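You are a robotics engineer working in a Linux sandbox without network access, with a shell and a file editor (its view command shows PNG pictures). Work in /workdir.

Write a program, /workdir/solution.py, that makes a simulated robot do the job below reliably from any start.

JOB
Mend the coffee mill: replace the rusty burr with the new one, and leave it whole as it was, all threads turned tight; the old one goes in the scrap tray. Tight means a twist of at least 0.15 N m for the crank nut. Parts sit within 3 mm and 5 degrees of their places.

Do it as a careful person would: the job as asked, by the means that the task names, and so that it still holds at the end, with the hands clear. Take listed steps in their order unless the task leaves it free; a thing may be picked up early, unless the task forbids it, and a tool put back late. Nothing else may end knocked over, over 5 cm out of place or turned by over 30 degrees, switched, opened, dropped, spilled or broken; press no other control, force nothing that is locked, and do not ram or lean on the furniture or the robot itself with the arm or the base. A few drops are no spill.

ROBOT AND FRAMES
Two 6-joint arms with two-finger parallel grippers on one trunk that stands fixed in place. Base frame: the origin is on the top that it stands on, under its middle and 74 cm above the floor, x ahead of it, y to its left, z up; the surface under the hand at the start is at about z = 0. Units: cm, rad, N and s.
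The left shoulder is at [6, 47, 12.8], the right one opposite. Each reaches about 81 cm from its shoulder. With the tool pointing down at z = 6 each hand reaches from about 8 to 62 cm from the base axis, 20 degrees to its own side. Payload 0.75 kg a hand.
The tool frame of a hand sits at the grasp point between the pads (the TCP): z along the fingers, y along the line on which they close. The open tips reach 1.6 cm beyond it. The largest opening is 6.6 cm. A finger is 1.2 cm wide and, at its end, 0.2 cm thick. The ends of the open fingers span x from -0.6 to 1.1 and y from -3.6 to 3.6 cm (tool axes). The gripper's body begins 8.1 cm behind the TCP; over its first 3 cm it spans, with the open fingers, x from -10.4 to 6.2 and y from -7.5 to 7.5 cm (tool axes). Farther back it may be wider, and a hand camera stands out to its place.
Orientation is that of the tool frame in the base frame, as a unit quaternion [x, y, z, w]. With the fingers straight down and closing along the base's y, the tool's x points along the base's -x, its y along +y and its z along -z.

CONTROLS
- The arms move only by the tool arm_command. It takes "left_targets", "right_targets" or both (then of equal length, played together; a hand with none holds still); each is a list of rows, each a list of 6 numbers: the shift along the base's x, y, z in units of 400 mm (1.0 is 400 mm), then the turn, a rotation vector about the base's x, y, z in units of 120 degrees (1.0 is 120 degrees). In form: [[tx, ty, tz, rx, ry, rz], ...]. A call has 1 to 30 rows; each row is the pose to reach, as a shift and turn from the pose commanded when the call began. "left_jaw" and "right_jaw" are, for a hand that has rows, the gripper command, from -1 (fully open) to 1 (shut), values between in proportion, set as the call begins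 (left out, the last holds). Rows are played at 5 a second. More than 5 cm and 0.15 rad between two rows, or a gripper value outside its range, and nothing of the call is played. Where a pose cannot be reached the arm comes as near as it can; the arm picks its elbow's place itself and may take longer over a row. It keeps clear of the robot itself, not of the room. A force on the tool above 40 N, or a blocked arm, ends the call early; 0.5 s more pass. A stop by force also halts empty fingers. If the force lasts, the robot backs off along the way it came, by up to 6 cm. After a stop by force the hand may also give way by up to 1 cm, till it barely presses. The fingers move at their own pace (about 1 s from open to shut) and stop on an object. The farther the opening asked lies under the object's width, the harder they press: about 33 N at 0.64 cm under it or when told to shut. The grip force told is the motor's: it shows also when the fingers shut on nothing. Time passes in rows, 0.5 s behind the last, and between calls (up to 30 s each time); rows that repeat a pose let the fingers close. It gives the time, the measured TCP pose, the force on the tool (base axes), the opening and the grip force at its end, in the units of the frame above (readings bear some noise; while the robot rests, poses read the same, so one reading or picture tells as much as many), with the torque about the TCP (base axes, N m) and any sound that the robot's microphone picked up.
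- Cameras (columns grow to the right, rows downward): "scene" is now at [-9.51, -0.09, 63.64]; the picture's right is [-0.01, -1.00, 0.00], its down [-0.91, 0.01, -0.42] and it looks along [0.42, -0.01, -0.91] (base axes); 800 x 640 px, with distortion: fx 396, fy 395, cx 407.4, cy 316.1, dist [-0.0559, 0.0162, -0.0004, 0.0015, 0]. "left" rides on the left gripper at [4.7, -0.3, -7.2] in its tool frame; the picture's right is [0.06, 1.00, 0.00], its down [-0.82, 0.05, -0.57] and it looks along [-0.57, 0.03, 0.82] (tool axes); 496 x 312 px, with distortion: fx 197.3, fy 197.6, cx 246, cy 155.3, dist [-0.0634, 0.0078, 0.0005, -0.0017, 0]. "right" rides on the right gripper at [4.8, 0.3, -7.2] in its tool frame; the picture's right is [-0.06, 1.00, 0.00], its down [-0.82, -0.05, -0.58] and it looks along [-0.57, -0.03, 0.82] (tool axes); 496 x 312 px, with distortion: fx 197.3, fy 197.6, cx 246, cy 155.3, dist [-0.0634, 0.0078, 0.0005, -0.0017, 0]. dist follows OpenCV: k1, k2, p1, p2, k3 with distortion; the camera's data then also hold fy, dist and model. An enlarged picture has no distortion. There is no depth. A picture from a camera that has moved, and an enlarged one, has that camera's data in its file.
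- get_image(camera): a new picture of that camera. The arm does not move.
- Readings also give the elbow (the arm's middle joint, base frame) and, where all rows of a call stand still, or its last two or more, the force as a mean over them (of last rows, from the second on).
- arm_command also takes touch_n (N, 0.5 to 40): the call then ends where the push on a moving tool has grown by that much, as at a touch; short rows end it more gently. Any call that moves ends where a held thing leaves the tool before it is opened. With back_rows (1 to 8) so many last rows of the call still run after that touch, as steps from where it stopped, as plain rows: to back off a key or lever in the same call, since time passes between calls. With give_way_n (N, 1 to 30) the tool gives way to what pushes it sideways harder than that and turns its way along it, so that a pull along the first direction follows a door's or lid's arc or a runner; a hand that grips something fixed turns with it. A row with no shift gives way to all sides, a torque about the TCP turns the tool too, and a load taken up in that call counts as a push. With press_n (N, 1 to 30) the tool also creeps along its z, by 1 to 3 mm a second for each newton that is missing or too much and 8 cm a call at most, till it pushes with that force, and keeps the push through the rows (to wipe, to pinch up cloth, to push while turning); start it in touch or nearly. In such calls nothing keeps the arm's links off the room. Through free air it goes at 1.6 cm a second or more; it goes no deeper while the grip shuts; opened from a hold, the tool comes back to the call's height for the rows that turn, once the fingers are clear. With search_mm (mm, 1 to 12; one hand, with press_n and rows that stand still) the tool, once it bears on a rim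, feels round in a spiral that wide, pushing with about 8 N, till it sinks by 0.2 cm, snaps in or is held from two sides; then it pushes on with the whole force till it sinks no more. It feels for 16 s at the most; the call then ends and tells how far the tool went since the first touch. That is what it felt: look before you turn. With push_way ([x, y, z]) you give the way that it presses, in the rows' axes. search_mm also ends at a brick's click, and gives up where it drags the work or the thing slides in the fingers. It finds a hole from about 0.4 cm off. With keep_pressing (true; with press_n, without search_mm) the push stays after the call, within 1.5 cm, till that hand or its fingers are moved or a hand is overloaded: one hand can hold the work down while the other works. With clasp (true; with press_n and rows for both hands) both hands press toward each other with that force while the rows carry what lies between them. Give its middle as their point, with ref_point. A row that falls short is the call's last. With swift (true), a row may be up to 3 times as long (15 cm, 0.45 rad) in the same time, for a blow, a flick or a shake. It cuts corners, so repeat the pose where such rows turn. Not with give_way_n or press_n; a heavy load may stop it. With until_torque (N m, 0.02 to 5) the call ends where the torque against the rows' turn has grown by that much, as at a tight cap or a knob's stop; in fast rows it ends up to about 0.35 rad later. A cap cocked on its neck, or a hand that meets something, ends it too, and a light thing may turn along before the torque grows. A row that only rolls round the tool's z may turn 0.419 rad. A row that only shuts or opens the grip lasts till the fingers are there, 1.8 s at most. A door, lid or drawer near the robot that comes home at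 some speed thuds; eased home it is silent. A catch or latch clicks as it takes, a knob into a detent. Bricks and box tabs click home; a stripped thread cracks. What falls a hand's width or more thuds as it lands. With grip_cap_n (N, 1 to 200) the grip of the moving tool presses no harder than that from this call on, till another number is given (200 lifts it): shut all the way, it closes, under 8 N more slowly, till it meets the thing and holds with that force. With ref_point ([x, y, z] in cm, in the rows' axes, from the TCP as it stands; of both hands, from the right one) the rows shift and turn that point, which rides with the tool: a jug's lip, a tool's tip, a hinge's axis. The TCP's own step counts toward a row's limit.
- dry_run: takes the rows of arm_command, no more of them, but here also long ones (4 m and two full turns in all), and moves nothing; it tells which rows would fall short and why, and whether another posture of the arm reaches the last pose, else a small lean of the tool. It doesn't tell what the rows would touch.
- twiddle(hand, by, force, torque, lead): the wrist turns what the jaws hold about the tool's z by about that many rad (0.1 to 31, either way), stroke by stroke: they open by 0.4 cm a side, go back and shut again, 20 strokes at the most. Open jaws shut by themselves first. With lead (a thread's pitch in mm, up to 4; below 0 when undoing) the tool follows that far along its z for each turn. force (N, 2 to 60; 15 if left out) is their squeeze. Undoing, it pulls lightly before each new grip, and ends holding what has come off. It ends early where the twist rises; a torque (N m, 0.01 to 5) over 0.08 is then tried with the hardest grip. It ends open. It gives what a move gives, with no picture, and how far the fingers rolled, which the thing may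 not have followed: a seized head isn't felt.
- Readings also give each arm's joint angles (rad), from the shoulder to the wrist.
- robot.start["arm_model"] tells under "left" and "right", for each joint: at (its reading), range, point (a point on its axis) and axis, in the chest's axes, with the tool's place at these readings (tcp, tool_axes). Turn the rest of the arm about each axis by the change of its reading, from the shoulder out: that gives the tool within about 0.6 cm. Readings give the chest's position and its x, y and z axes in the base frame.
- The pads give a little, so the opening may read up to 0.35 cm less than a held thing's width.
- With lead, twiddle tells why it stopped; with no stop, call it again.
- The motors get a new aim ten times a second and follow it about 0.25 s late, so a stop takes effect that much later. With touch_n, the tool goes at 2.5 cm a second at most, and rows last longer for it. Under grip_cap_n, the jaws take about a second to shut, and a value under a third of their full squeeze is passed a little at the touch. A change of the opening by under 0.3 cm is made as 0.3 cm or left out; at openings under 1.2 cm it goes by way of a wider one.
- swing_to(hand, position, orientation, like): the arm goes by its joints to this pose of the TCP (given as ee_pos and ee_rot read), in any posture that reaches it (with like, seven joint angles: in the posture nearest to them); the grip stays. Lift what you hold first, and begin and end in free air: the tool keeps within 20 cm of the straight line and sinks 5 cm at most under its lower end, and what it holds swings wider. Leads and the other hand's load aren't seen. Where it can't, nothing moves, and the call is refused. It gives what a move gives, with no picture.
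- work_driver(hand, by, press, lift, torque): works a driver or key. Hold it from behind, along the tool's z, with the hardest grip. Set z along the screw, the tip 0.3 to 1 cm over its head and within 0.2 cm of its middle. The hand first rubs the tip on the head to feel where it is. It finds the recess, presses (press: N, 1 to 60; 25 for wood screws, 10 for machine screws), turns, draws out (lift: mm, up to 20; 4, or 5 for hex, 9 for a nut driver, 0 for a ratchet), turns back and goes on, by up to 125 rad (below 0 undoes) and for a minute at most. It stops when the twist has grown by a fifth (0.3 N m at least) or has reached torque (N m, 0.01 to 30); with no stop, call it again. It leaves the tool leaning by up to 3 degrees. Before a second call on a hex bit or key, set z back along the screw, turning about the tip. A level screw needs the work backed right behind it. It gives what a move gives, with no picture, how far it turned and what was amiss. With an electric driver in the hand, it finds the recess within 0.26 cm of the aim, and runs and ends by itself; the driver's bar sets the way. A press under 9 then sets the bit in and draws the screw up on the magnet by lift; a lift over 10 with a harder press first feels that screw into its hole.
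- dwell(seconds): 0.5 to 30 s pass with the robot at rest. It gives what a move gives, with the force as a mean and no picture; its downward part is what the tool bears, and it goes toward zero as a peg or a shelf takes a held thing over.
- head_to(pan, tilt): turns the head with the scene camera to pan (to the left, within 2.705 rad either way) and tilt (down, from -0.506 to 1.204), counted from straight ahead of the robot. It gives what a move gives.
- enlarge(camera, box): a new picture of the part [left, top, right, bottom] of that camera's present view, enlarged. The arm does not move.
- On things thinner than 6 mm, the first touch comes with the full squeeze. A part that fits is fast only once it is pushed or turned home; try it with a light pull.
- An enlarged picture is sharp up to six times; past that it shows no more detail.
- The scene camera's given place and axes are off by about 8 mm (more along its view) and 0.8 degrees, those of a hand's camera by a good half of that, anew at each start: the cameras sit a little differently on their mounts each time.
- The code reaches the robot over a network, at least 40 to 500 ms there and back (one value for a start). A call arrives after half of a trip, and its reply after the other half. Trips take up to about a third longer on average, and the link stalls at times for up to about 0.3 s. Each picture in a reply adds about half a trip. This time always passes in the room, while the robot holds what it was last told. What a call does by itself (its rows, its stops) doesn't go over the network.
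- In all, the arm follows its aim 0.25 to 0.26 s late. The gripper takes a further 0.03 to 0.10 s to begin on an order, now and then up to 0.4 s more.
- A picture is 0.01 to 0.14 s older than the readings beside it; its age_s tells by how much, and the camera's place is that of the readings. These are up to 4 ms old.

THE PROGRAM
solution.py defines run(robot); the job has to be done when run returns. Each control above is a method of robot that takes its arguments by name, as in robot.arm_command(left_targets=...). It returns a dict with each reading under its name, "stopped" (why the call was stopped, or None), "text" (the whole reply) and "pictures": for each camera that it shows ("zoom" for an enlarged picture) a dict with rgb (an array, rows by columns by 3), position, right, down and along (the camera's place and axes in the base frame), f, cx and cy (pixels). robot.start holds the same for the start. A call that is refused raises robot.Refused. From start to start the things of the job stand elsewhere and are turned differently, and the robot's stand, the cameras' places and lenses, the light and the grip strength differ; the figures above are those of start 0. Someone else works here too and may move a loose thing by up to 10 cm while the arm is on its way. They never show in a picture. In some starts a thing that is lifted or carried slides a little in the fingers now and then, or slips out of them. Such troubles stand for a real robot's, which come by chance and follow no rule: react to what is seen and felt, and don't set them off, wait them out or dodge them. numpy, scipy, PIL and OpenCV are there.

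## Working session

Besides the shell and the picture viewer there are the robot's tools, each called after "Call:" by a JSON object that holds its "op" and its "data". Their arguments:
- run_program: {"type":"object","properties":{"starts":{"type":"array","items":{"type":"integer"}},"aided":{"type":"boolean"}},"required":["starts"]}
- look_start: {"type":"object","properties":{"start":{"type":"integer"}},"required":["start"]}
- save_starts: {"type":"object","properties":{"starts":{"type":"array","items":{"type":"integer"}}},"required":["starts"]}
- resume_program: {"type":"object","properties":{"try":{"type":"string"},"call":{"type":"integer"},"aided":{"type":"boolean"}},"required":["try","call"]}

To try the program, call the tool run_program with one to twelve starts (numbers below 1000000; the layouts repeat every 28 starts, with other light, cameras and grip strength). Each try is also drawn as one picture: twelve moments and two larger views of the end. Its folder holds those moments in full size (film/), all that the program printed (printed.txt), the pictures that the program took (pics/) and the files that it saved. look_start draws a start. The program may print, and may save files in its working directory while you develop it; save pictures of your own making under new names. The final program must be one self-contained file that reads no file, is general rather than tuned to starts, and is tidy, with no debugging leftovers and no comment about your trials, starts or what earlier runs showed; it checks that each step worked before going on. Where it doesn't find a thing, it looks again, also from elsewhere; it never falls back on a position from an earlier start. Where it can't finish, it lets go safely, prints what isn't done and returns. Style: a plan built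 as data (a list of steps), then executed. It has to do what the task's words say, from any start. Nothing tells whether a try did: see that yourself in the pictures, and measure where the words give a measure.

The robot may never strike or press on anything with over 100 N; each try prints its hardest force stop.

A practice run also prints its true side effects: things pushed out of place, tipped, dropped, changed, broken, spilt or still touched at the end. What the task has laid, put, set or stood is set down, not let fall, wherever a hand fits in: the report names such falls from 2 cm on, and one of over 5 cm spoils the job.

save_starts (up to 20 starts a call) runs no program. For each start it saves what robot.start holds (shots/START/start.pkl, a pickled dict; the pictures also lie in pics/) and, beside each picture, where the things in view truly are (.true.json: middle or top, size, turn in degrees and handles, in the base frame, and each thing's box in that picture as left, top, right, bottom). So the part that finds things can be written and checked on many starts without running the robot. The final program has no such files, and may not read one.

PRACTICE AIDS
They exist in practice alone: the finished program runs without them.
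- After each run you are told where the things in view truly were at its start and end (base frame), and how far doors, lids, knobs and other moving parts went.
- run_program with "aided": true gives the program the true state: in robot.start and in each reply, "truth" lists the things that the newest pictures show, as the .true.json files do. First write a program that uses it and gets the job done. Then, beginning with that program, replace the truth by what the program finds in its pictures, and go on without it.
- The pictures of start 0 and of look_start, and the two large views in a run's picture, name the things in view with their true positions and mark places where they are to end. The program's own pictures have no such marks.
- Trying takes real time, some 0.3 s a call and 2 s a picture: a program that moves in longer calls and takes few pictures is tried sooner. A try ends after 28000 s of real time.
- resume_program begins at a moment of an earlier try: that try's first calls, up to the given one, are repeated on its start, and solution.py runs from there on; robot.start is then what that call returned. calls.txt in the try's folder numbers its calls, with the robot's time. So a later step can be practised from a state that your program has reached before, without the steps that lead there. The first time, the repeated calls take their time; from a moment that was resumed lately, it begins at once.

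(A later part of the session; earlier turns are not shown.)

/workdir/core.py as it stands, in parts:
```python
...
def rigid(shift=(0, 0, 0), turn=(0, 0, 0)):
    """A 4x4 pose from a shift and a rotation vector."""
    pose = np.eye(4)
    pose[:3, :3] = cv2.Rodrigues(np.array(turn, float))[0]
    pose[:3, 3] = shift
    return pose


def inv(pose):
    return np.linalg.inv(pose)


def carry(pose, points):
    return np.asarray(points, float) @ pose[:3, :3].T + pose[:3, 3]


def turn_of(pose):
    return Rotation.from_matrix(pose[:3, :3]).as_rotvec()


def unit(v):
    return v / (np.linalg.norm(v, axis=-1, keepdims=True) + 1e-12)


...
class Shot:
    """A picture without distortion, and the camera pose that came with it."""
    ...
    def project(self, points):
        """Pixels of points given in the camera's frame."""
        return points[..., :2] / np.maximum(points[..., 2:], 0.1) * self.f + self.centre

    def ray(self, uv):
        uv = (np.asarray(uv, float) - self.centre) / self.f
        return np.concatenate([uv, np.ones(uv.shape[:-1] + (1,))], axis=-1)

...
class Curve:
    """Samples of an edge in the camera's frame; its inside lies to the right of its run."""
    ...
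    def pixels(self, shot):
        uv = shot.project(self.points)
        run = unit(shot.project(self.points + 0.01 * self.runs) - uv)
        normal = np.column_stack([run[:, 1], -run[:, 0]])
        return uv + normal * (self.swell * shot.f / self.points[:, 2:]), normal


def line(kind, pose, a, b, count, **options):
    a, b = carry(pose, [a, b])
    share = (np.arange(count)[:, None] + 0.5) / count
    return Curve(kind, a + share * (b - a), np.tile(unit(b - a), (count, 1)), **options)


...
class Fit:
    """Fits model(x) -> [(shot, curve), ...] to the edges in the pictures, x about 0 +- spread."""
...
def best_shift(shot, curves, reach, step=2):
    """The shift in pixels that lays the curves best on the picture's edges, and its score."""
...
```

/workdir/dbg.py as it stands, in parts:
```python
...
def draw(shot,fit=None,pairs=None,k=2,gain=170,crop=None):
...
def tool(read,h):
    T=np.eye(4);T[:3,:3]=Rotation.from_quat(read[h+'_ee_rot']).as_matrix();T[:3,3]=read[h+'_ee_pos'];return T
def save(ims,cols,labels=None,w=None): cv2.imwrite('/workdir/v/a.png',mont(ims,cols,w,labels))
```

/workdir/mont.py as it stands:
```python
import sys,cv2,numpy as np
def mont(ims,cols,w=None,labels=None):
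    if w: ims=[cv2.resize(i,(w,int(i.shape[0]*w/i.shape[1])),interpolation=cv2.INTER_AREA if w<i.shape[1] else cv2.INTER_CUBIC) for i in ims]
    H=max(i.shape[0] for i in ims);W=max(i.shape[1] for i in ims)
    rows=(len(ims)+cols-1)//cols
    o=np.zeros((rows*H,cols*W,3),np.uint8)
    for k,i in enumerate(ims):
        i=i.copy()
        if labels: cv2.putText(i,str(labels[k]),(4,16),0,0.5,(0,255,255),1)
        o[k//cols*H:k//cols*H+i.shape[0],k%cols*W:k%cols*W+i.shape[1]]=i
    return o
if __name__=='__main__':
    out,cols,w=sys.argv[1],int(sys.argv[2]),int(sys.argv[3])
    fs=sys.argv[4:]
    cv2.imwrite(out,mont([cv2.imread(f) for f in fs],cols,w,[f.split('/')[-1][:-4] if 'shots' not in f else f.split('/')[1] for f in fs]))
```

View /workdir/v/a.png

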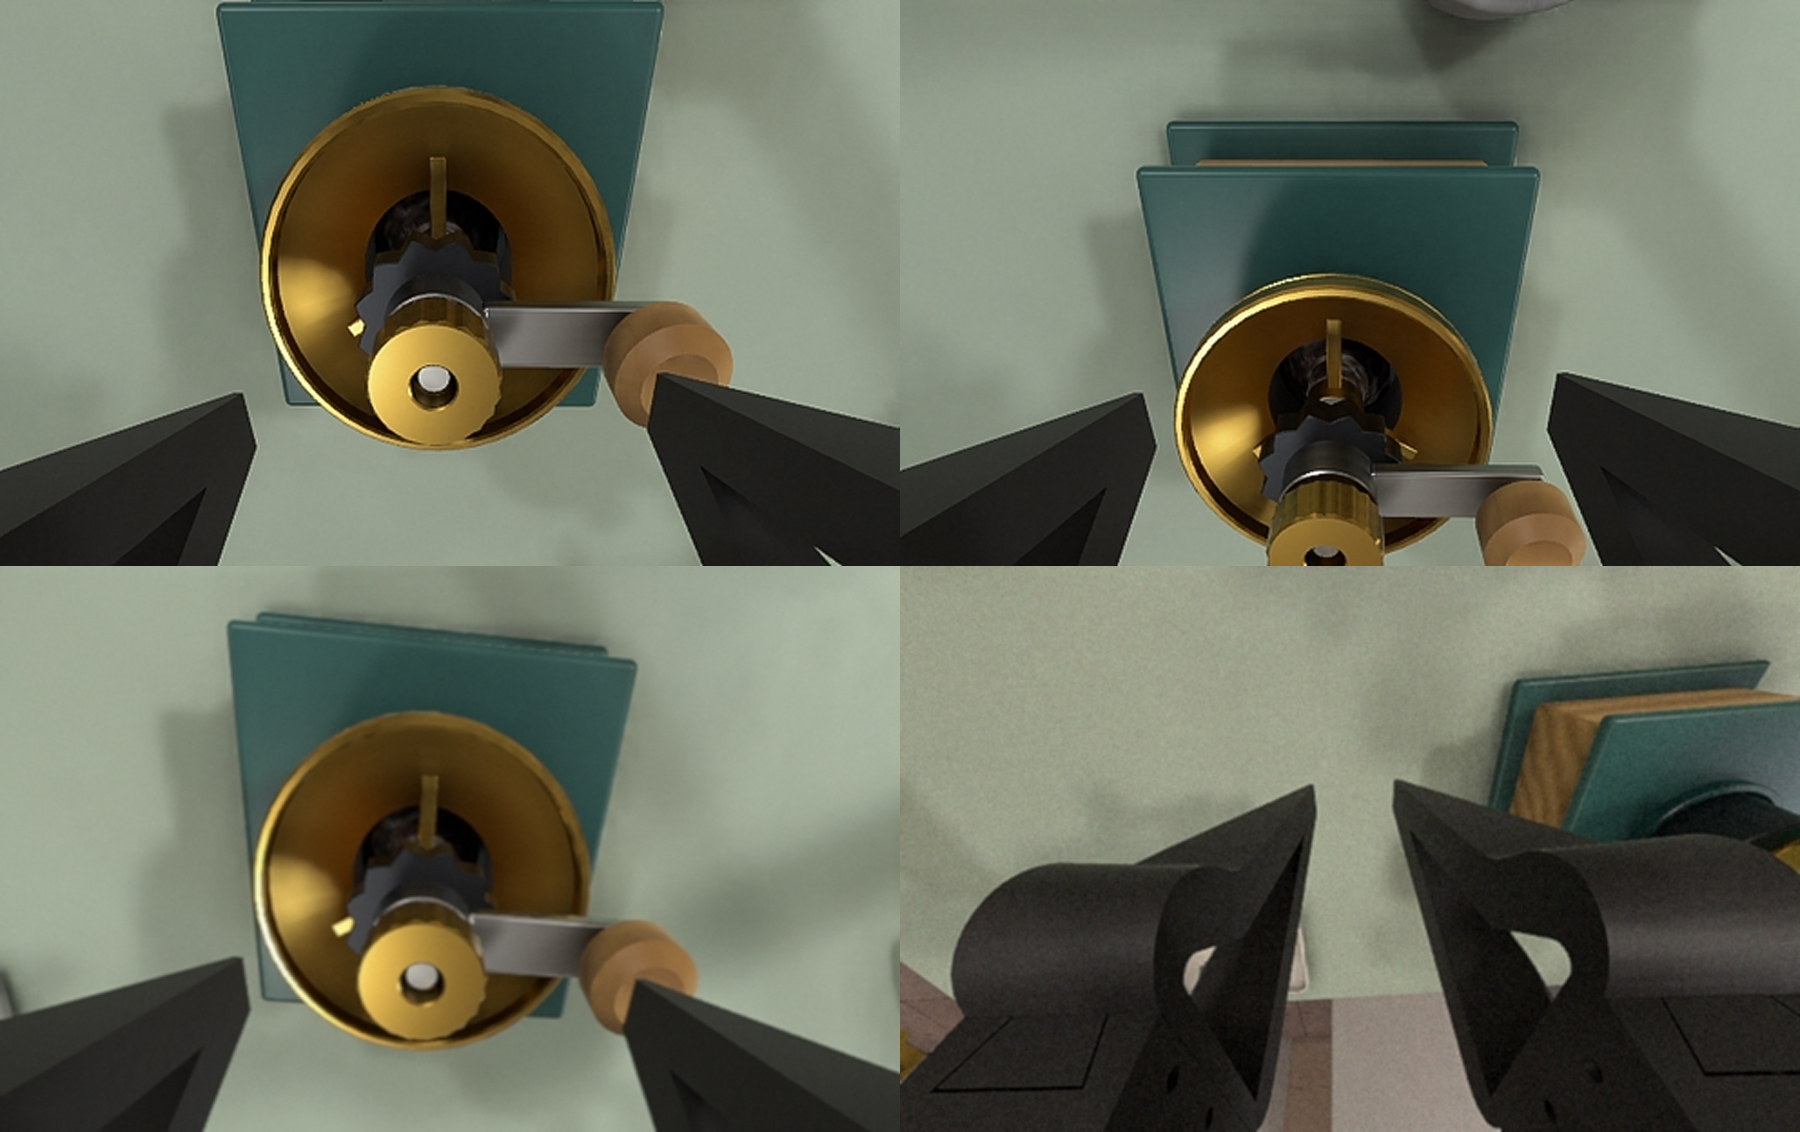

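```bash
cd /workdir; cat >> dbg.py <<'E'
def bundle(items,mdl,G,free,SP,X,its=4,reach0=(8,5,3,2),gs=0.3,verbose=True):
    """items: list; mdl(item,x,G)->pairs ; G dict of geometry"""
    from core import Fit
    G=dict(G);n=len(SP);m=len(free);SP=np.array(SP,float)
    for it in range(its):
        F=[Fit(lambda x:mdl(S,x,G),SP,x0,reaches=reach0 if it<2 else (3,2)) for S,x0 in zip(items,X)]
        X=[f.x for f in F];H=np.eye(m)/gs**2;b=np.zeros(m);g=np.array([G[k] for k in free])
        for S,f in zip(items,F):
            nrm=np.concatenate([c.pixels(s)[1] for s,c in f.pairs]);tr=np.concatenate([np.full(len(c.points),c.weight) for s,c in f.pairs])
            def r(z): return np.sum((np.concatenate([c.pixels(s)[0] for s,c in mdl(S,z[:n],{**G,**dict(zip(free,z[n:]))})])-f.target)*nrm,1)
            z=np.r_[f.x,g];r0=r(z);J=np.column_stack([(r(z+1e-4*e)-r0)/1e-4 for e in np.eye(n+m)])
            w=tr*f.worth/(1+(r0/(2 if it<2 else .8))**2)**2/.5
            A=J.T@(w[:,None]*J);c=-J.T@(w*r0);A[:n,:n]+=np.diag(SP**-2.);c[:n]-=f.x/SP**2
            K=A[n:,:n]@np.linalg.inv(A[:n,:n]);H+=A[n:,n:]-K@A[:n,n:];b+=c[n:]-K@c[:n]
        if it<its-1:G.update(zip(free,g+np.linalg.solve(H,b)))
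    if verbose: print({k:(round(float(G[k]),3),round(float(e),3)) for k,e in zip(free,np.sqrt(np.diag(np.linalg.inv(H))))},'share',np.mean([f.share for f in F]).round(2),'rms',np.mean([np.sqrt(np.average(f.miss**2,weights=f.hits+1e-9)) for f in F]).round(2))
    return G,F
def tru(p,name):
    for t in p['truth'] or []:
        if t['name']==name and 'centre' in t: return t
E
cat >> core.py <<'E'


def circle(kind, pose, radius, z, count, side=0, seen=True, **options):
    """A circle about the pose's z; side 1 keeps the half that faces the camera, -1 the other."""
    a = np.arange(count) * 2 * np.pi / count
    out = np.column_stack([np.cos(a), np.sin(a), np.zeros(count)]) @ pose[:3, :3].T
    points = carry(pose, [0, 0, z]) + out * np.reshape(radius, (-1, 1))
    facing = -np.sum(out * unit(points), axis=1)
    return Curve(kind, points, np.cross(out, pose[:3, 2]), seen & (side * facing >= 0), **options)
E
cat > t4.py <<'E'
from core import *; from dbg import *
G=dict(w=6.2,rb=.15,z0=6.6,wb=6.6,zb=.7,r=4.4,zl=12.2,zt=12.9,rr=.08)
def mill(shot,T,G,hopper=True):
    eye=inv(T)[:3,3];out=[];rb=G['rb']
    for half,z0,z1,top in ((G['w'],G['z0'],7.3,True),(G['wb'],0,G['zb'],False)):
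        for k in range(4):
            S=T@rigid(turn=(0,0,k*np.pi/2));e=inv(S)[:3,3]
            z=z0+rb if e[0]>half else z1-rb
            c=line('teal',S,(half-rb,half-.3,z),(half-rb,-half+.3,z),50,swell=rb)
            P=carry(inv(T),c.points)
            def at(zz): return eye[:2]+(P[:,:2]-eye[:2])*((zz-eye[2])/(P[:,2:]-eye[2]))
            c.seen=np.abs(at(.4 if top else 7)).max(1)>(7.0 if top else 6.5)
            if hopper: c.seen&=np.linalg.norm(at(12.6),axis=1)>4.6
            out.append(c)
    if hopper:
        out+=[circle('brass',T,G['r']-G['rr'],G['zt']-G['rr'],100,-1,swell=G['rr']),circle('brass',T,G['r']-G['rr'],G['zl']+G['rr'],100,1,swell=G['rr'])]
    return [(shot,c) for c in out]
def mdl(S,x,G):
    sh,T0=S;return mill(sh,T0@rigid([0,0,12])@rigid(x[:3],x[3:6])@rigid([0,0,-12]),G)
def coarse(sh,T0):
    best=None
    for yaw in (-.1,-.05,0,.05,.1):
        T=T0@rigid(turn=(0,0,yaw))
        d,sc=best_shift(sh,[c for _,c in mill(sh,T,G)],sh.f*.16,sh.f*.01)
        if best is None or sc>best[0]: best=(sc,d,T)
    sc,d,T=best
    a=unit(carry(T,[0,0,8]));b=unit(sh.ray(sh.project(a)+d))
    return rigid(turn=np.cross(a,b))@T
if __name__=='__main__':
    items=[];meta=[]
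    for s in (0,2,5):
        L=pickle.load(open(f'runs/008_start{s}/log.pkl','rb'));m=np.array(tru(L[-1],'coffee mill')['centre'])*[1,1,0]
        for p in L:
            if p['tag'][0]=='m' or p['tag']=='scene':
                sh=Shot(p);items.append((sh,coarse(sh,inv(sh.pose)@rigid(m))));meta.append((s,p,m))
    G,F=bundle(items,mdl,G,['w','rb','z0','zb','zl','zt','rr'],[1,1,1,.1,.1,.1],[np.zeros(6)]*len(items),6,(14,8,5,3,2))
    for (s,p,m),(sh,T0),f in zip(meta,items,F):
        x=f.x;T=T0@rigid([0,0,12])@rigid(x[:3],x[3:6])@rigid([0,0,-12]);true=rigid(m)@inv(T)
        E=true@inv(sh.pose);tcp=tool(p['read'],p['hand'])[:3,3]
        print(s,p['cam'][0],p['tag'].ljust(18),'rot',np.degrees(turn_of(E)),'cam',true[:3,3]-sh.pose[:3,3],'tcp',carry(E,tcp)-tcp,round(f.share,2),f.error*[1,1,1,57,57,57])
    save([draw(i[0],f,k=1)[:312,:496] for i,f in list(zip(items,F))[:20]],4)
E
time python3 t4.py
```

```text
{'w': (6.079, 0.01), 'rb': (0.412, 0.037), 'z0': (6.855, 0.074), 'zb': (1.097, 0.04), 'zl': (11.908, 0.067), 'zt': (12.928, 0.041), 'rr': (0.147, 0.055)} share 0.76 rms 0.32
0 r m[0, 0, 25]0       rot [ 0.09 -2.13  3.09] cam [-0.04 -0.16 -0.02] tcp [0.24 0.13 0.17] 0.82 [0.01 0.01 0.02 0.09 0.14 0.1 ]
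0 r m[0, 0, 21]0       rot [ 0.14 -2.03  3.39] cam [-0.01 -0.14 -0.06] tcp [0.25 0.18 0.12] 0.81 [0.01 0.01 0.01 0.1  0.18 0.14]
0 r m[-4, 0, 21]0      rot [ 0.17 -2.41  3.42] cam [-0.13 -0.1  -0.08] tcp [0.18 0.23 0.13] 0.79 [0.01 0.01 0.02 0.09 0.05 0.08]
0 r m[0, 0, 21]45      rot [ 0.   -2.25  3.34] cam [ 0.22  0.11 -0.12] tcp [0.32 0.33 0.02] 0.81 [0.01 0.01 0.02 0.14 0.16 0.13]
0 r m[0, 0, 21]90      rot [-0.62 -2.3   3.33] cam [0.23 0.63 0.11] tcp [0.25 0.56 0.07] 0.79 [0.01 0.01 0.01 0.22 0.11 0.15]
0 r m[0, 0, 21]-45     rot [-0.44 -2.05  3.36] cam [-0.28  0.14 -0.05] tcp [0.18 0.3  0.11] 0.79 [0.01 0.01 0.02 0.21 0.14 0.17]
0 r m[0, 0, 21]-90     rot [-0.12 -1.67  3.34] cam [-0.39  0.32  0.11] tcp [0.1  0.32 0.13] 0.81 [0.01 0.01 0.01 0.15 0.09 0.1 ]
0 r m[0, 0, 21]0       rot [ 0.08 -1.97  3.26] cam [ 0.02 -0.14 -0.07] tcp [0.27 0.16 0.11] 0.8 [0.01 0.01 0.01 0.1  0.18 0.14]
0 r m[-8, -12, 22]0    rot [-0.05 -2.04  3.5 ] cam [ 0.17  0.11 -0.09] tcp [0.43 0.42 0.09] 0.72 [0.03 0.03 0.04 0.16 0.15 0.16]
0 s scene              rot [-0.29  0.18 -0.08] cam [-0.36  0.51  1.97] tcp [-0.52  0.29  2.06] 0.71 [0.01 0.01 0.03 0.06 0.03 0.04]
2 l m[0, 0, 25]0       rot [0.21 2.11 0.85] cam [-0.16  0.01  0.75] tcp [-0.43  0.1   0.58] 0.75 [0.01 0.01 0.02 0.11 0.16 0.12]
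2 l m[0, 0, 21]0       rot [-0.02  2.87  1.01] cam [0.08 0.08 0.78] tcp [-0.29  0.16  0.55] 0.73 [0.01 0.01 0.02 0.11 0.24 0.13]
2 l m[-4, 0, 21]0      rot [0.35 2.12 1.43] cam [-0.11 -0.02  0.8 ] tcp [-0.38  0.14  0.63] 0.8 [0.01 0.01 0.02 0.11 0.06 0.1 ]
2 l m[0, 0, 21]-45     rot [-0.6   1.79  0.88] cam [-0.16  0.6   0.55] tcp [-0.33  0.58  0.47] 0.81 [0.01 0.01 0.02 0.22 0.13 0.17]
2 l m[0, 0, 21]-90     rot [0.14 2.05 1.16] cam [0.2  0.55 0.59] tcp [0.04 0.57 0.57] 0.8 [0.01 0.01 0.01 0.18 0.09 0.12]
2 l m[0, 0, 21]45      rot [0.06 2.07 1.3 ] cam [ 0.   -0.25  0.65] tcp [-0.34 -0.17  0.55] 0.74 [0.01 0.01 0.02 0.14 0.14 0.1 ]
2 l m[0, 0, 21]90      rot [-1.39  1.83  0.9 ] cam [0.21 0.13 0.65] tcp [-0.09 -0.05  0.55] 0.8 [0.01 0.01 0.01 0.25 0.1  0.13]
2 l m[0, 0, 21]0       rot [-0.06  3.11  1.02] cam [0.14 0.09 0.8 ] tcp [-0.26  0.17  0.55] 0.75 [0.01 0.01 0.01 0.1  0.2  0.12]
2 l m[-8, 12, 22]0     rot [0.99 2.49 1.49] cam [-0.1  -0.23  0.92] tcp [-0.42  0.02  0.72] 0.68 [0.03 0.04 0.04 0.21 0.13 0.16]
2 s scene              rot [ 0.9  -0.13  0.9 ] cam [ 0.38  0.25 -0.14] tcp [ 0.9   1.41 -0.5 ] 0.68 [0.01 0.   0.03 0.08 0.05 0.15]
5 r m[0, 0, 25]0       rot [ 1.67  3.23 -2.33] cam [-0.05  0.22  1.48] tcp [-0.48  0.23  1.2 ] 0.72 [0.01 0.01 0.03 0.13 0.19 0.14]
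5 r m[0, 0, 21]0       rot [ 1.87  4.43 -3.2 ] cam [0.25 0.34 1.58] tcp [-0.34  0.32  1.2 ] 0.72 [0.01 0.01 0.01 0.12 0.19 0.18]
5 r m[-4, 0, 21]0      rot [ 1.69  3.69 -3.14] cam [0.05 0.31 1.64] tcp [-0.45  0.26  1.31] 0.77 [0.01 0.01 0.02 0.11 0.06 0.11]
5 r m[0, 0, 21]45      rot [ 2.02  3.78 -2.96] cam [-0.57 -0.38  1.37] tcp [-0.89 -0.31  1.24] 0.79 [0.01 0.01 0.02 0.13 0.15 0.11]
5 r m[0, 0, 21]90      rot [ 1.7   3.64 -2.83] cam [-0.64 -1.09  1.11] tcp [-0.85 -0.9   1.24] 0.81 [0.01 0.01 0.02 0.15 0.11 0.11]
5 r m[0, 0, 21]-45     rot [ 1.38  3.64 -3.06] cam [0.87 0.42 1.48] tcp [0.22 0.43 1.19] 0.77 [0.01 0.01 0.02 0.14 0.11 0.1 ]
5 r m[0, 0, 21]-90     rot [ 1.01  3.92 -2.71] cam [ 1.53 -0.07  1.19] tcp [0.82 0.08 1.13] 0.79 [0.01 0.01 0.02 0.19 0.11 0.12]
5 r m[0, 0, 21]0       rot [ 2.03  3.85 -3.03] cam [0.07 0.25 1.58] tcp [-0.44  0.25  1.24] 0.69 [0.01 0.01 0.02 0.12 0.19 0.18]
5 r m[-8, -12, 22]0    rot [ 0.88  3.97 -3.74] cam [-0.03  0.67  1.42] tcp [-0.57  0.47  1.08] 0.67 [0.03 0.04 0.05 0.2  0.14 0.17]
5 l m[0, 0, 25]0       rot [-1.43  0.41 -2.13] cam [-0.27 -0.1   0.29] tcp [-0.31 -0.45  0.25] 0.75 [0.01 0.01 0.02 0.11 0.15 0.12]
5 l m[0, 0, 21]0       rot [-1.84  0.57 -2.16] cam [-0.24  0.07  0.18] tcp [-0.3  -0.35  0.12] 0.71 [0.01 0.01 0.01 0.1  0.14 0.12]
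5 l m[-4, 0, 21]0      rot [-1.78  0.41 -2.03] cam [-0.33  0.03  0.25] tcp [-0.37 -0.36  0.21] 0.87 [0.01 0.01 0.02 0.09 0.05 0.09]
5 l m[0, 0, 21]-45     rot [-2.15  0.3  -2.21] cam [-0.02  0.06  0.04] tcp [-0.19 -0.34  0.15] 0.79 [0.01 0.01 0.02 0.21 0.15 0.18]
5 l m[0, 0, 21]-90     rot [-1.9   0.39 -1.97] cam [ 0.06 -0.2   0.05] tcp [-0.15 -0.44  0.21] 0.73 [0.01 0.01 0.01 0.17 0.09 0.1 ]
5 l m[0, 0, 21]45      rot [-1.5   0.46 -1.96] cam [-0.48 -0.15  0.28] tcp [-0.42 -0.45  0.16] 0.81 [0.01 0.01 0.02 0.13 0.12 0.1 ]
5 l m[0, 0, 21]90      rot [-2.06  0.29 -1.98] cam [-0.64 -0.18  0.35] tcp [-0.51 -0.43  0.18] 0.83 [0.01 0.01 0.01 0.16 0.09 0.11]
5 l m[0, 0, 21]0       rot [-1.53  0.55 -2.1 ] cam [-0.27 -0.05  0.21] tcp [-0.33 -0.42  0.16] 0.71 [0.01 0.01 0.01 0.1  0.19 0.13]
5 l m[-8, 12, 22]0     rot [-1.49  0.74 -1.84] cam [-0.28 -0.03  0.26] tcp [-0.36 -0.37  0.2 ] 0.63 [0.05 0.04 0.04 0.18 0.27 0.19]
5 s scene              rot [-1.38 -0.49  0.5 ] cam [ 1.33  0.77 -1.29] tcp [ 1.93  0.2  -0.19] 0.66 [0.03 0.   0.05 0.15 0.18 0.2 ]
real	0m19.252s
user	0m19.308s
sys	0m0.124s
```

```bash
cd /workdir; cat >> t4.py <<'E'
    save([draw(items[i][0],F[i],k=2)[:624,:992] for i in (1,2,11,21)],2)
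E
python3 t4.py >/dev/null
```

```text
(no output)
```

View /workdir/v/a.png

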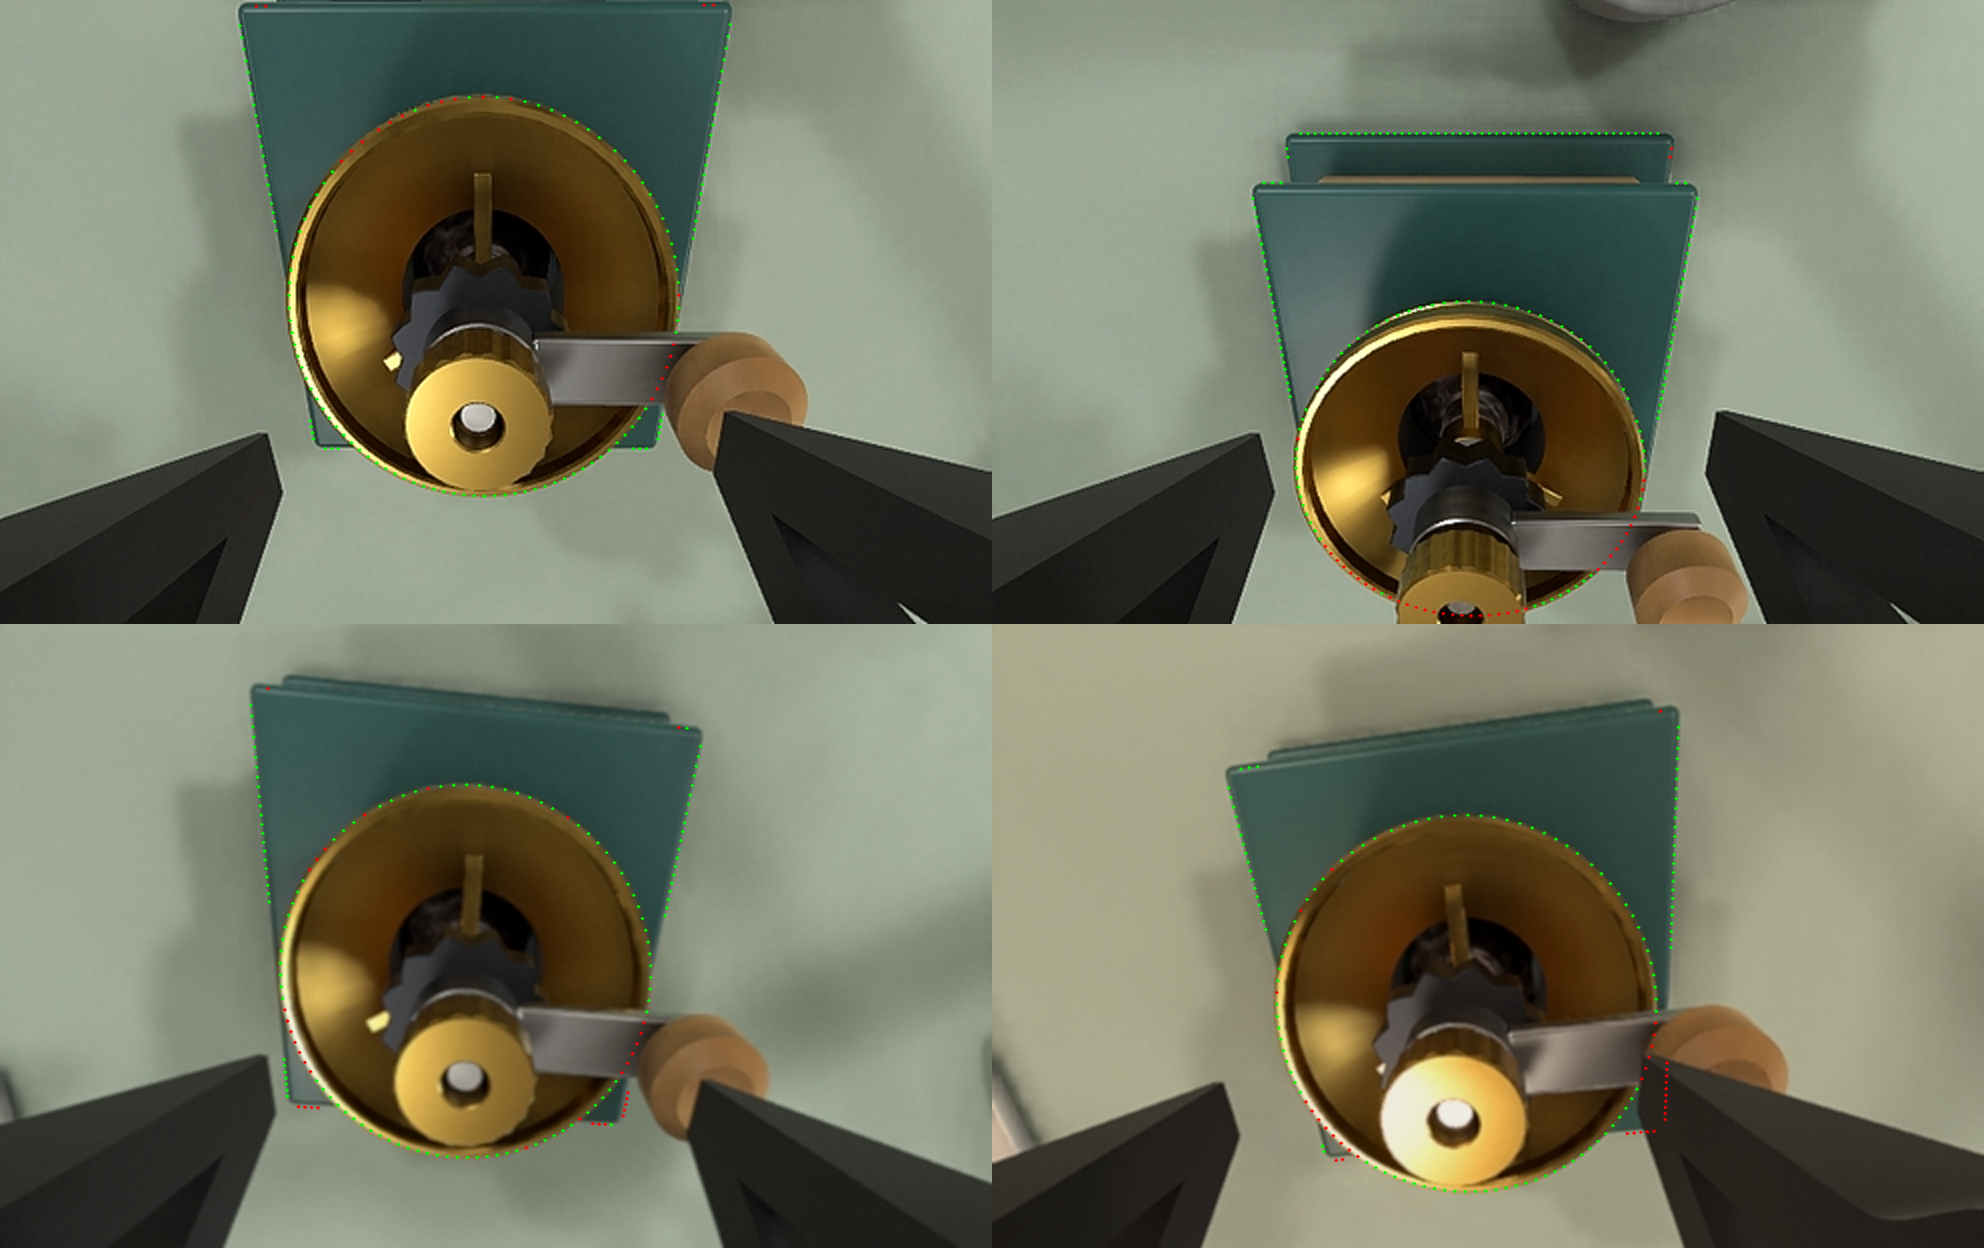

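```bash
cd /workdir; cat > models.py <<'E'


# ---------------------------------------------------------------- shapes (cm)

PLATE_Z = 7.3
SPINDLE_Z = 17.1
DOWN = rigid(turn=(0, np.pi, 0))
GEO = dict(w=6.0, rb=.15, z0=6.6, wb=6.6, zb=.8, r=4.38, zl=12.2, zt=12.9, rr=.08)


def finger_curves(tool, opening):
    """The outline of the two finger ends; tool is the tool frame in the camera's frame."""
    edges = (((0.918, 0.272, 1.367), (1.4, 1.281, -1.0), 25),
             ((-1.736, 0.452, -3.0), (-0.093, -0.003, 1.533), 30),
             ((0.053, -0.002, 1.535), (0.736, 0.005, 1.543), 8))
    curves = []
    for a, b, count in edges:
        a, b = np.add(a, (0, opening / 2, 0)), np.add(b, (0, opening / 2, 0))
        curves += [line("dark", tool, a, b, count), line("dark", tool, b * (1, -1, 1), a * (1, -1, 1), count)]
    return curves


def mill_curves(mill, hopper, G=GEO):
    """The outline of the mill's two plates against the work top, and of the hopper's rim."""
    eye, bevel, curves = inv(mill)[:3, 3], G['rb'], []
    for half, low, high, other_z, other_half in ((G['w'], G['z0'], PLATE_Z, 0.3, G['wb'] + .15), (G['wb'], 0, G['zb'], 7.0, G['w'] + .15)):
        for quarter in range(4):
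            side = mill @ rigid(turn=(0, 0, quarter * np.pi / 2))
            z = low + bevel if inv(side)[0, 3] > half else high - bevel
            edge = line("teal", side, (half - bevel, half - 0.3, z), (half - bevel, 0.3 - half, z), 50, swell=bevel)
            sight = carry(inv(mill), edge.points) - eye
            sight = sight[:, :2] / sight[:, 2:]
            edge.seen = np.abs(eye[:2] + sight * (other_z - eye[2])).max(axis=1) > other_half
            if hopper:
                edge.seen &= np.linalg.norm(eye[:2] + sight * (12.6 - eye[2]), axis=1) > 4.55
            curves.append(edge)
    if hopper:
        curves += [circle("brass", mill, G['r'] - G['rr'], G['zt'] - G['rr'], 100, -1, swell=G['rr']),
                   circle("brass", mill, G['r'] - G['rr'], G['zl'] + G['rr'], 100, 1, swell=G['rr'])]
    return curves


def nudged(pose, x, pivot=(0, 0, 0)):
    """The pose, shifted by x[:3] and turned by x[3:6] about a pivot, all in its own frame."""
    return pose @ rigid(np.add(pivot, x[:3]), x[3:6]) @ rigid(np.negative(pivot))


def fit_mill(shot, guess, hopper, rough=False):
    """The mill's pose in the camera's frame, and the fit."""
    if rough:
        tries = []
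        for yaw in (-0.1, -0.05, 0, 0.05, 0.1):
            turned = guess @ rigid(turn=(0, 0, yaw))
            shift, score = best_shift(shot, mill_curves(turned, hopper), shot.f * 0.16, shot.f * 0.01)
            sight = unit(carry(turned, (0, 0, 8)))
            tries.append((score, rigid(turn=np.cross(sight, unit(shot.ray(shot.project(sight) + shift)))) @ turned))
        guess = max(tries, key=lambda t: t[0])[1]
    spread = [1.0] * 3 + [0.1] * 3 if rough else [0.3] * 3 + [0.01] * 3
    fit = Fit(lambda x: [(shot, c) for c in mill_curves(nudged(guess, x, (0, 0, 12)), hopper)], spread,
              reaches=(14, 10, 8, 5, 4, 3, 2, 2) if rough else (8, 5, 4, 3, 2, 2))
    return nudged(guess, fit.x, (0, 0, 12)), fit


def fit_mount(shots, given):
    """The true pose of a hand's camera in its tool frame, from [(shot, opening), ...] of the fingers."""
    def mount(x):
        return rigid(x[:3]) @ given @ rigid(turn=x[3:])

    shot, opening = shots[0]
    shift, _ = best_shift(shot, finger_curves(inv(given), opening), shot.f * 0.14, shot.f * 0.007)
    start = np.r_[-given[:3, :2] @ shift * 9 / shot.f, 0, 0, 0]
    fit = Fit(lambda x: [(s, c) for s, gap in shots for c in finger_curves(inv(mount(x)), gap)],
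              [0.4] * 3 + [0.006] * 3, start, reaches=(14, 10, 8, 5, 3, 2, 2))
    return mount(fit.x), fit
E
cat > dev1.py <<'E'


import pickle, time
np.set_printoptions(precision=2,suppress=True,linewidth=170)
LOG=[]
def log(*a):
    with open('log.txt','a') as f: print(*a,file=f)
def tru(r,name):
    for t in r['truth']:
        if t['name']==name and 'centre' in t: return t
def upright(p,yaw=0): return rigid(p,(0,0,np.radians(yaw)))@DOWN
def diff(a,b): return np.r_[a[:3,3]-b[:3,3],np.degrees(turn_of(a@inv(b)))]
class Arm:
    def __init__(s,robot,name,start=None):
        s.robot,s.name=robot,name;s.side=1 if name=='left' else -1
        s.note(robot.start);s.aim=s.read.copy();s.skew=np.eye(4);s.bias=np.zeros(6)
        if name in robot.start['pictures']:
            shot=Shot(robot.start['pictures'][name]);s.given=inv(s.read)@shot.pose
            s.mount,f=fit_mount([(shot,s.opening)],s.given)
    def note(s,r):
        s.last=r;s.read=rigid(r[s.name+'_ee_pos'],Rotation.from_quat(r[s.name+'_ee_rot']).as_rotvec());s.opening=r[s.name+'_opening'];s.force=np.array(r[s.name+'_wrist_force'])
        return r
    @property
    def pose(s): return s.skew@s.read
    def say(s,t,ref=None):
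        r=s.last;log(f"{t} {s.name[0]} t={r['time_s']} p={s.pose[:3,3]} "+(f"err={diff(s.pose,ref)}" if ref is not None else f"lag={diff(s.read,s.aim)}")+f" F={s.force} T={np.array(r[s.name+'_torque'])} o={s.opening} g={r[s.name+'_gripper_force']} {r['stopped'] or ''}")
    def play(s,legs,opening=None,hold=0,**k):
        """legs: [(aim, cm per row)]"""
        path=[];at=s.aim
        for to,pace in legs:
            d=to[:3,3]-at[:3,3];w=turn_of(to@inv(at));n=int(max(1,np.ceil(np.linalg.norm(d)/pace-1e-6),np.ceil(np.linalg.norm(w)/0.12)))
            for i in range(1,n+1):
                p=rigid(turn=w*i/n)@at;p[:3,3]=at[:3,3]+d*i/n;path.append(p)
            at=to
        path+=[at]*hold
        if opening is not None:k[s.name+'_jaw']=float(np.clip(1-opening/3.3,-1,1))
        while path:
            part,path=path[:30],path[30:]
            rows=[np.r_[(p[:3,3]-s.aim[:3,3])/40,turn_of(p@inv(s.aim))/np.radians(120)].tolist() for p in part]
            r=s.note(s.robot.arm_command(**{s.name+'_targets':rows},**k));s.aim=part[-1]
            if r['stopped']: s.aim=s.read.copy();break
        return r
    def aim_for(s,pose):
        a=inv(s.skew)@pose;b=rigid(turn=s.bias[3:])@a;b[:3,3]=a[:3,3]+s.bias[:3];return b
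    def go(s,pose,pace=3,**k): return s.play([(s.aim_for(pose),pace)],**k)
    def learn(s,pose):
        s.bias+=np.r_[pose[:3,3]-s.pose[:3,3],turn_of(pose@inv(s.pose))]
    def come(s,pose,rise=2.0,hold=1):
        radial=unit((pose[:3,3]-[6,47*s.side,0])*[1,1,0]);across=np.cross([0,0,1],radial)
        back=rigid(turn=0.03*radial+[0,0,-0.03])@pose;back[:3,3]=pose[:3,3]+[0,0,rise]+1.2*across
        s.play([(s.aim_for(back),3),(s.aim_for(back),3),(s.aim_for(rigid([0,0,rise*.7])@pose),.7),(s.aim_for(pose),.3)],hold=hold)
    def wait(s,t): return s.note(s.robot.dwell(seconds=t))
    def look(s,box=(110,0,386,174),tag='',cam=None):
        r=s.robot.enlarge(camera=cam or s.name,box=list(box));p=dict(r['pictures']['zoom']);shot=Shot(p)
        if cam is None: s.read=shot.pose@inv(s.given)
        p.update(tag=tag,hand=s.name,cam=cam or s.name,truth=r.get('truth'),opening=s.opening,mount=s.mount,given=s.given,skew=s.skew,aim=s.aim,bias=s.bias.copy(),t=s.last['time_s']);LOG.append(p)
        pickle.dump(p,open(f'p{len(LOG):03d}.pkl','wb'))
        return shot
    def sight(s,mill,hopper,rough=False,tag='',**k):
        shot=s.look(tag=tag,**k);T,f=fit_mill(shot,inv(s.pose@s.mount)@mill,hopper,rough)
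        old=s.pose;s.skew=mill@inv(T)@inv(s.mount)@inv(s.read);log('  sight',tag,'change',diff(s.pose,old),'share %.2f'%f.share)
        return shot
E
cat core.py models.py dev1.py - > solution.py <<'E'
def run(robot):
    m=np.array(tru(robot.start,'coffee mill')['centre'])*[1,1,0];mill=rigid(m)
    R=Arm(robot,'right');L=Arm(robot,'left')
    A,B=(L,R) if m[1]>1 else (R,L)
    B.go(upright(m+[8,32*B.side,28]));A.go(upright(m+[-3,0,25]))
    A.wait(1);A.sight(mill,True,True)
    A.go(upright(m+[0,0,23]),opening=3.6);A.wait(1);A.sight(mill,True)
    for d in ([0,0,20],[0.1,0,20],[0,-.1,20]):
        P=upright(m+d)
        for i in range(3):
            A.come(P);A.say('come',P);A.learn(P)
        A.sight(mill,True);A.say('seen',P)
        for t in (.5,1,3): A.wait(t);A.say('wait',P)
        for i in range(1,6):
            Q=rigid([0,0,-.4*i])@P;A.go(Q,.2);A.say('down',Q)
        A.sight(mill,True);A.say('seen',Q)
        for i in range(3,0,-1):
            Q=rigid([0,0,-.4*i])@P;A.go(Q,.2);A.say('up  ',Q)
        A.sight(mill,True);A.say('seen',Q)
E
```

```text
(no output)
```

Call:
{"op": "run_program", "data": {"starts": [0,2], "aided": true}}

```text
start 0: the program ran to its end; ended at 82 s after 58 calls; force stops 0; side effects: none; picture: runs/009_start0/film.png
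truly, at the start (base frame, cm): coffee mill middle [14.5, -5.0, 8.6], turned 90.0 degrees; new burr middle [22.8, -38.3, 1.9], turned 80.0 degrees; bean hopper middle [14.5, -5.0, 10.1], turned 90.0 degrees; setting ring middle [14.5, -5.0, 14.0], turned 90.0 degrees; mill crank middle [14.5, -2.8, 16.0], turned 90.0 degrees; crank nut middle [14.5, -5.0, 16.7], turned 90.0 degrees; rusty burr middle [14.5, -5.0, 8.8], turned 90.0 degrees; scrap tray top [25.3, 27.7, 0.4], turned 75.0 degrees; scrap tray middle [25.3, 27.7, 1.3], turned 75.0 degrees; spares tray middle [25.5, -38.5, 0.8], turned 99.0 degrees
truly, at the end (base frame, cm): coffee mill middle [14.5, -5.0, 8.6], turned 90.0 degrees; new burr middle [22.8, -38.3, 1.9], turned 80.0 degrees; bean hopper middle [14.5, -5.0, 10.1], turned 90.0 degrees; setting ring middle [14.5, -5.0, 14.0], turned 90.0 degrees; mill crank middle [14.5, -2.8, 16.0], turned 90.0 degrees; crank nut middle [14.5, -5.0, 16.7], turned 90.0 degrees; rusty burr middle [14.5, -5.0, 8.8], turned 90.0 degrees; scrap tray top [25.3, 27.7, 0.4], turned 75.0 degrees; scrap tray middle [25.3, 27.7, 1.3], turned 75.0 degrees; spares tray middle [25.5, -38.5, 0.8], turned 99.0 degrees; coffee mill leaflet middle [-24.7, -13.0, 13.3], turned 88.0 degrees

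start 2: the program ran to its end; ended at 88 s after 58 calls; force stops 0; side effects: none; picture: runs/009_start2/film.png
truly, at the start (base frame, cm): coffee mill middle [19.5, 5.0, 8.6], turned 90.0 degrees; new burr middle [37.1, -25.0, 1.9], turned 11.0 degrees; bean hopper middle [19.5, 5.0, 10.1], turned 90.0 degrees; setting ring middle [19.5, 5.0, 14.0], turned 90.0 degrees; mill crank middle [19.5, 7.2, 16.0], turned 90.0 degrees; crank nut middle [19.5, 5.0, 16.7], turned 90.0 degrees; rusty burr middle [19.5, 5.0, 8.8], turned 90.0 degrees; scrap tray top [23.8, 38.8, 0.4], turned 126.0 degrees; scrap tray middle [23.8, 38.8, 1.3], turned 126.0 degrees; spares tray middle [33.5, -22.4, 0.8], turned 87.0 degrees
truly, at the end (base frame, cm): coffee mill middle [19.5, 5.0, 8.6], turned 90.0 degrees; new burr middle [37.1, -25.0, 1.9], turned 11.0 degrees; bean hopper middle [19.5, 5.0, 10.1], turned 90.0 degrees; setting ring middle [19.5, 5.0, 14.0], turned 90.0 degrees; mill crank middle [19.5, 7.2, 16.0], turned 90.0 degrees; crank nut middle [19.5, 5.0, 16.7], turned 90.0 degrees; rusty burr middle [19.5, 5.0, 8.8], turned 90.0 degrees; scrap tray top [23.8, 38.8, 0.4], turned 126.0 degrees; spares tray middle [33.5, -22.4, 0.8], turned 87.0 degrees; scrap tray middle [23.8, 38.8, 1.3], turned 126.0 degrees; coffee mill leaflet middle [-19.9, 11.2, 13.3], turned 86.0 degrees
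```

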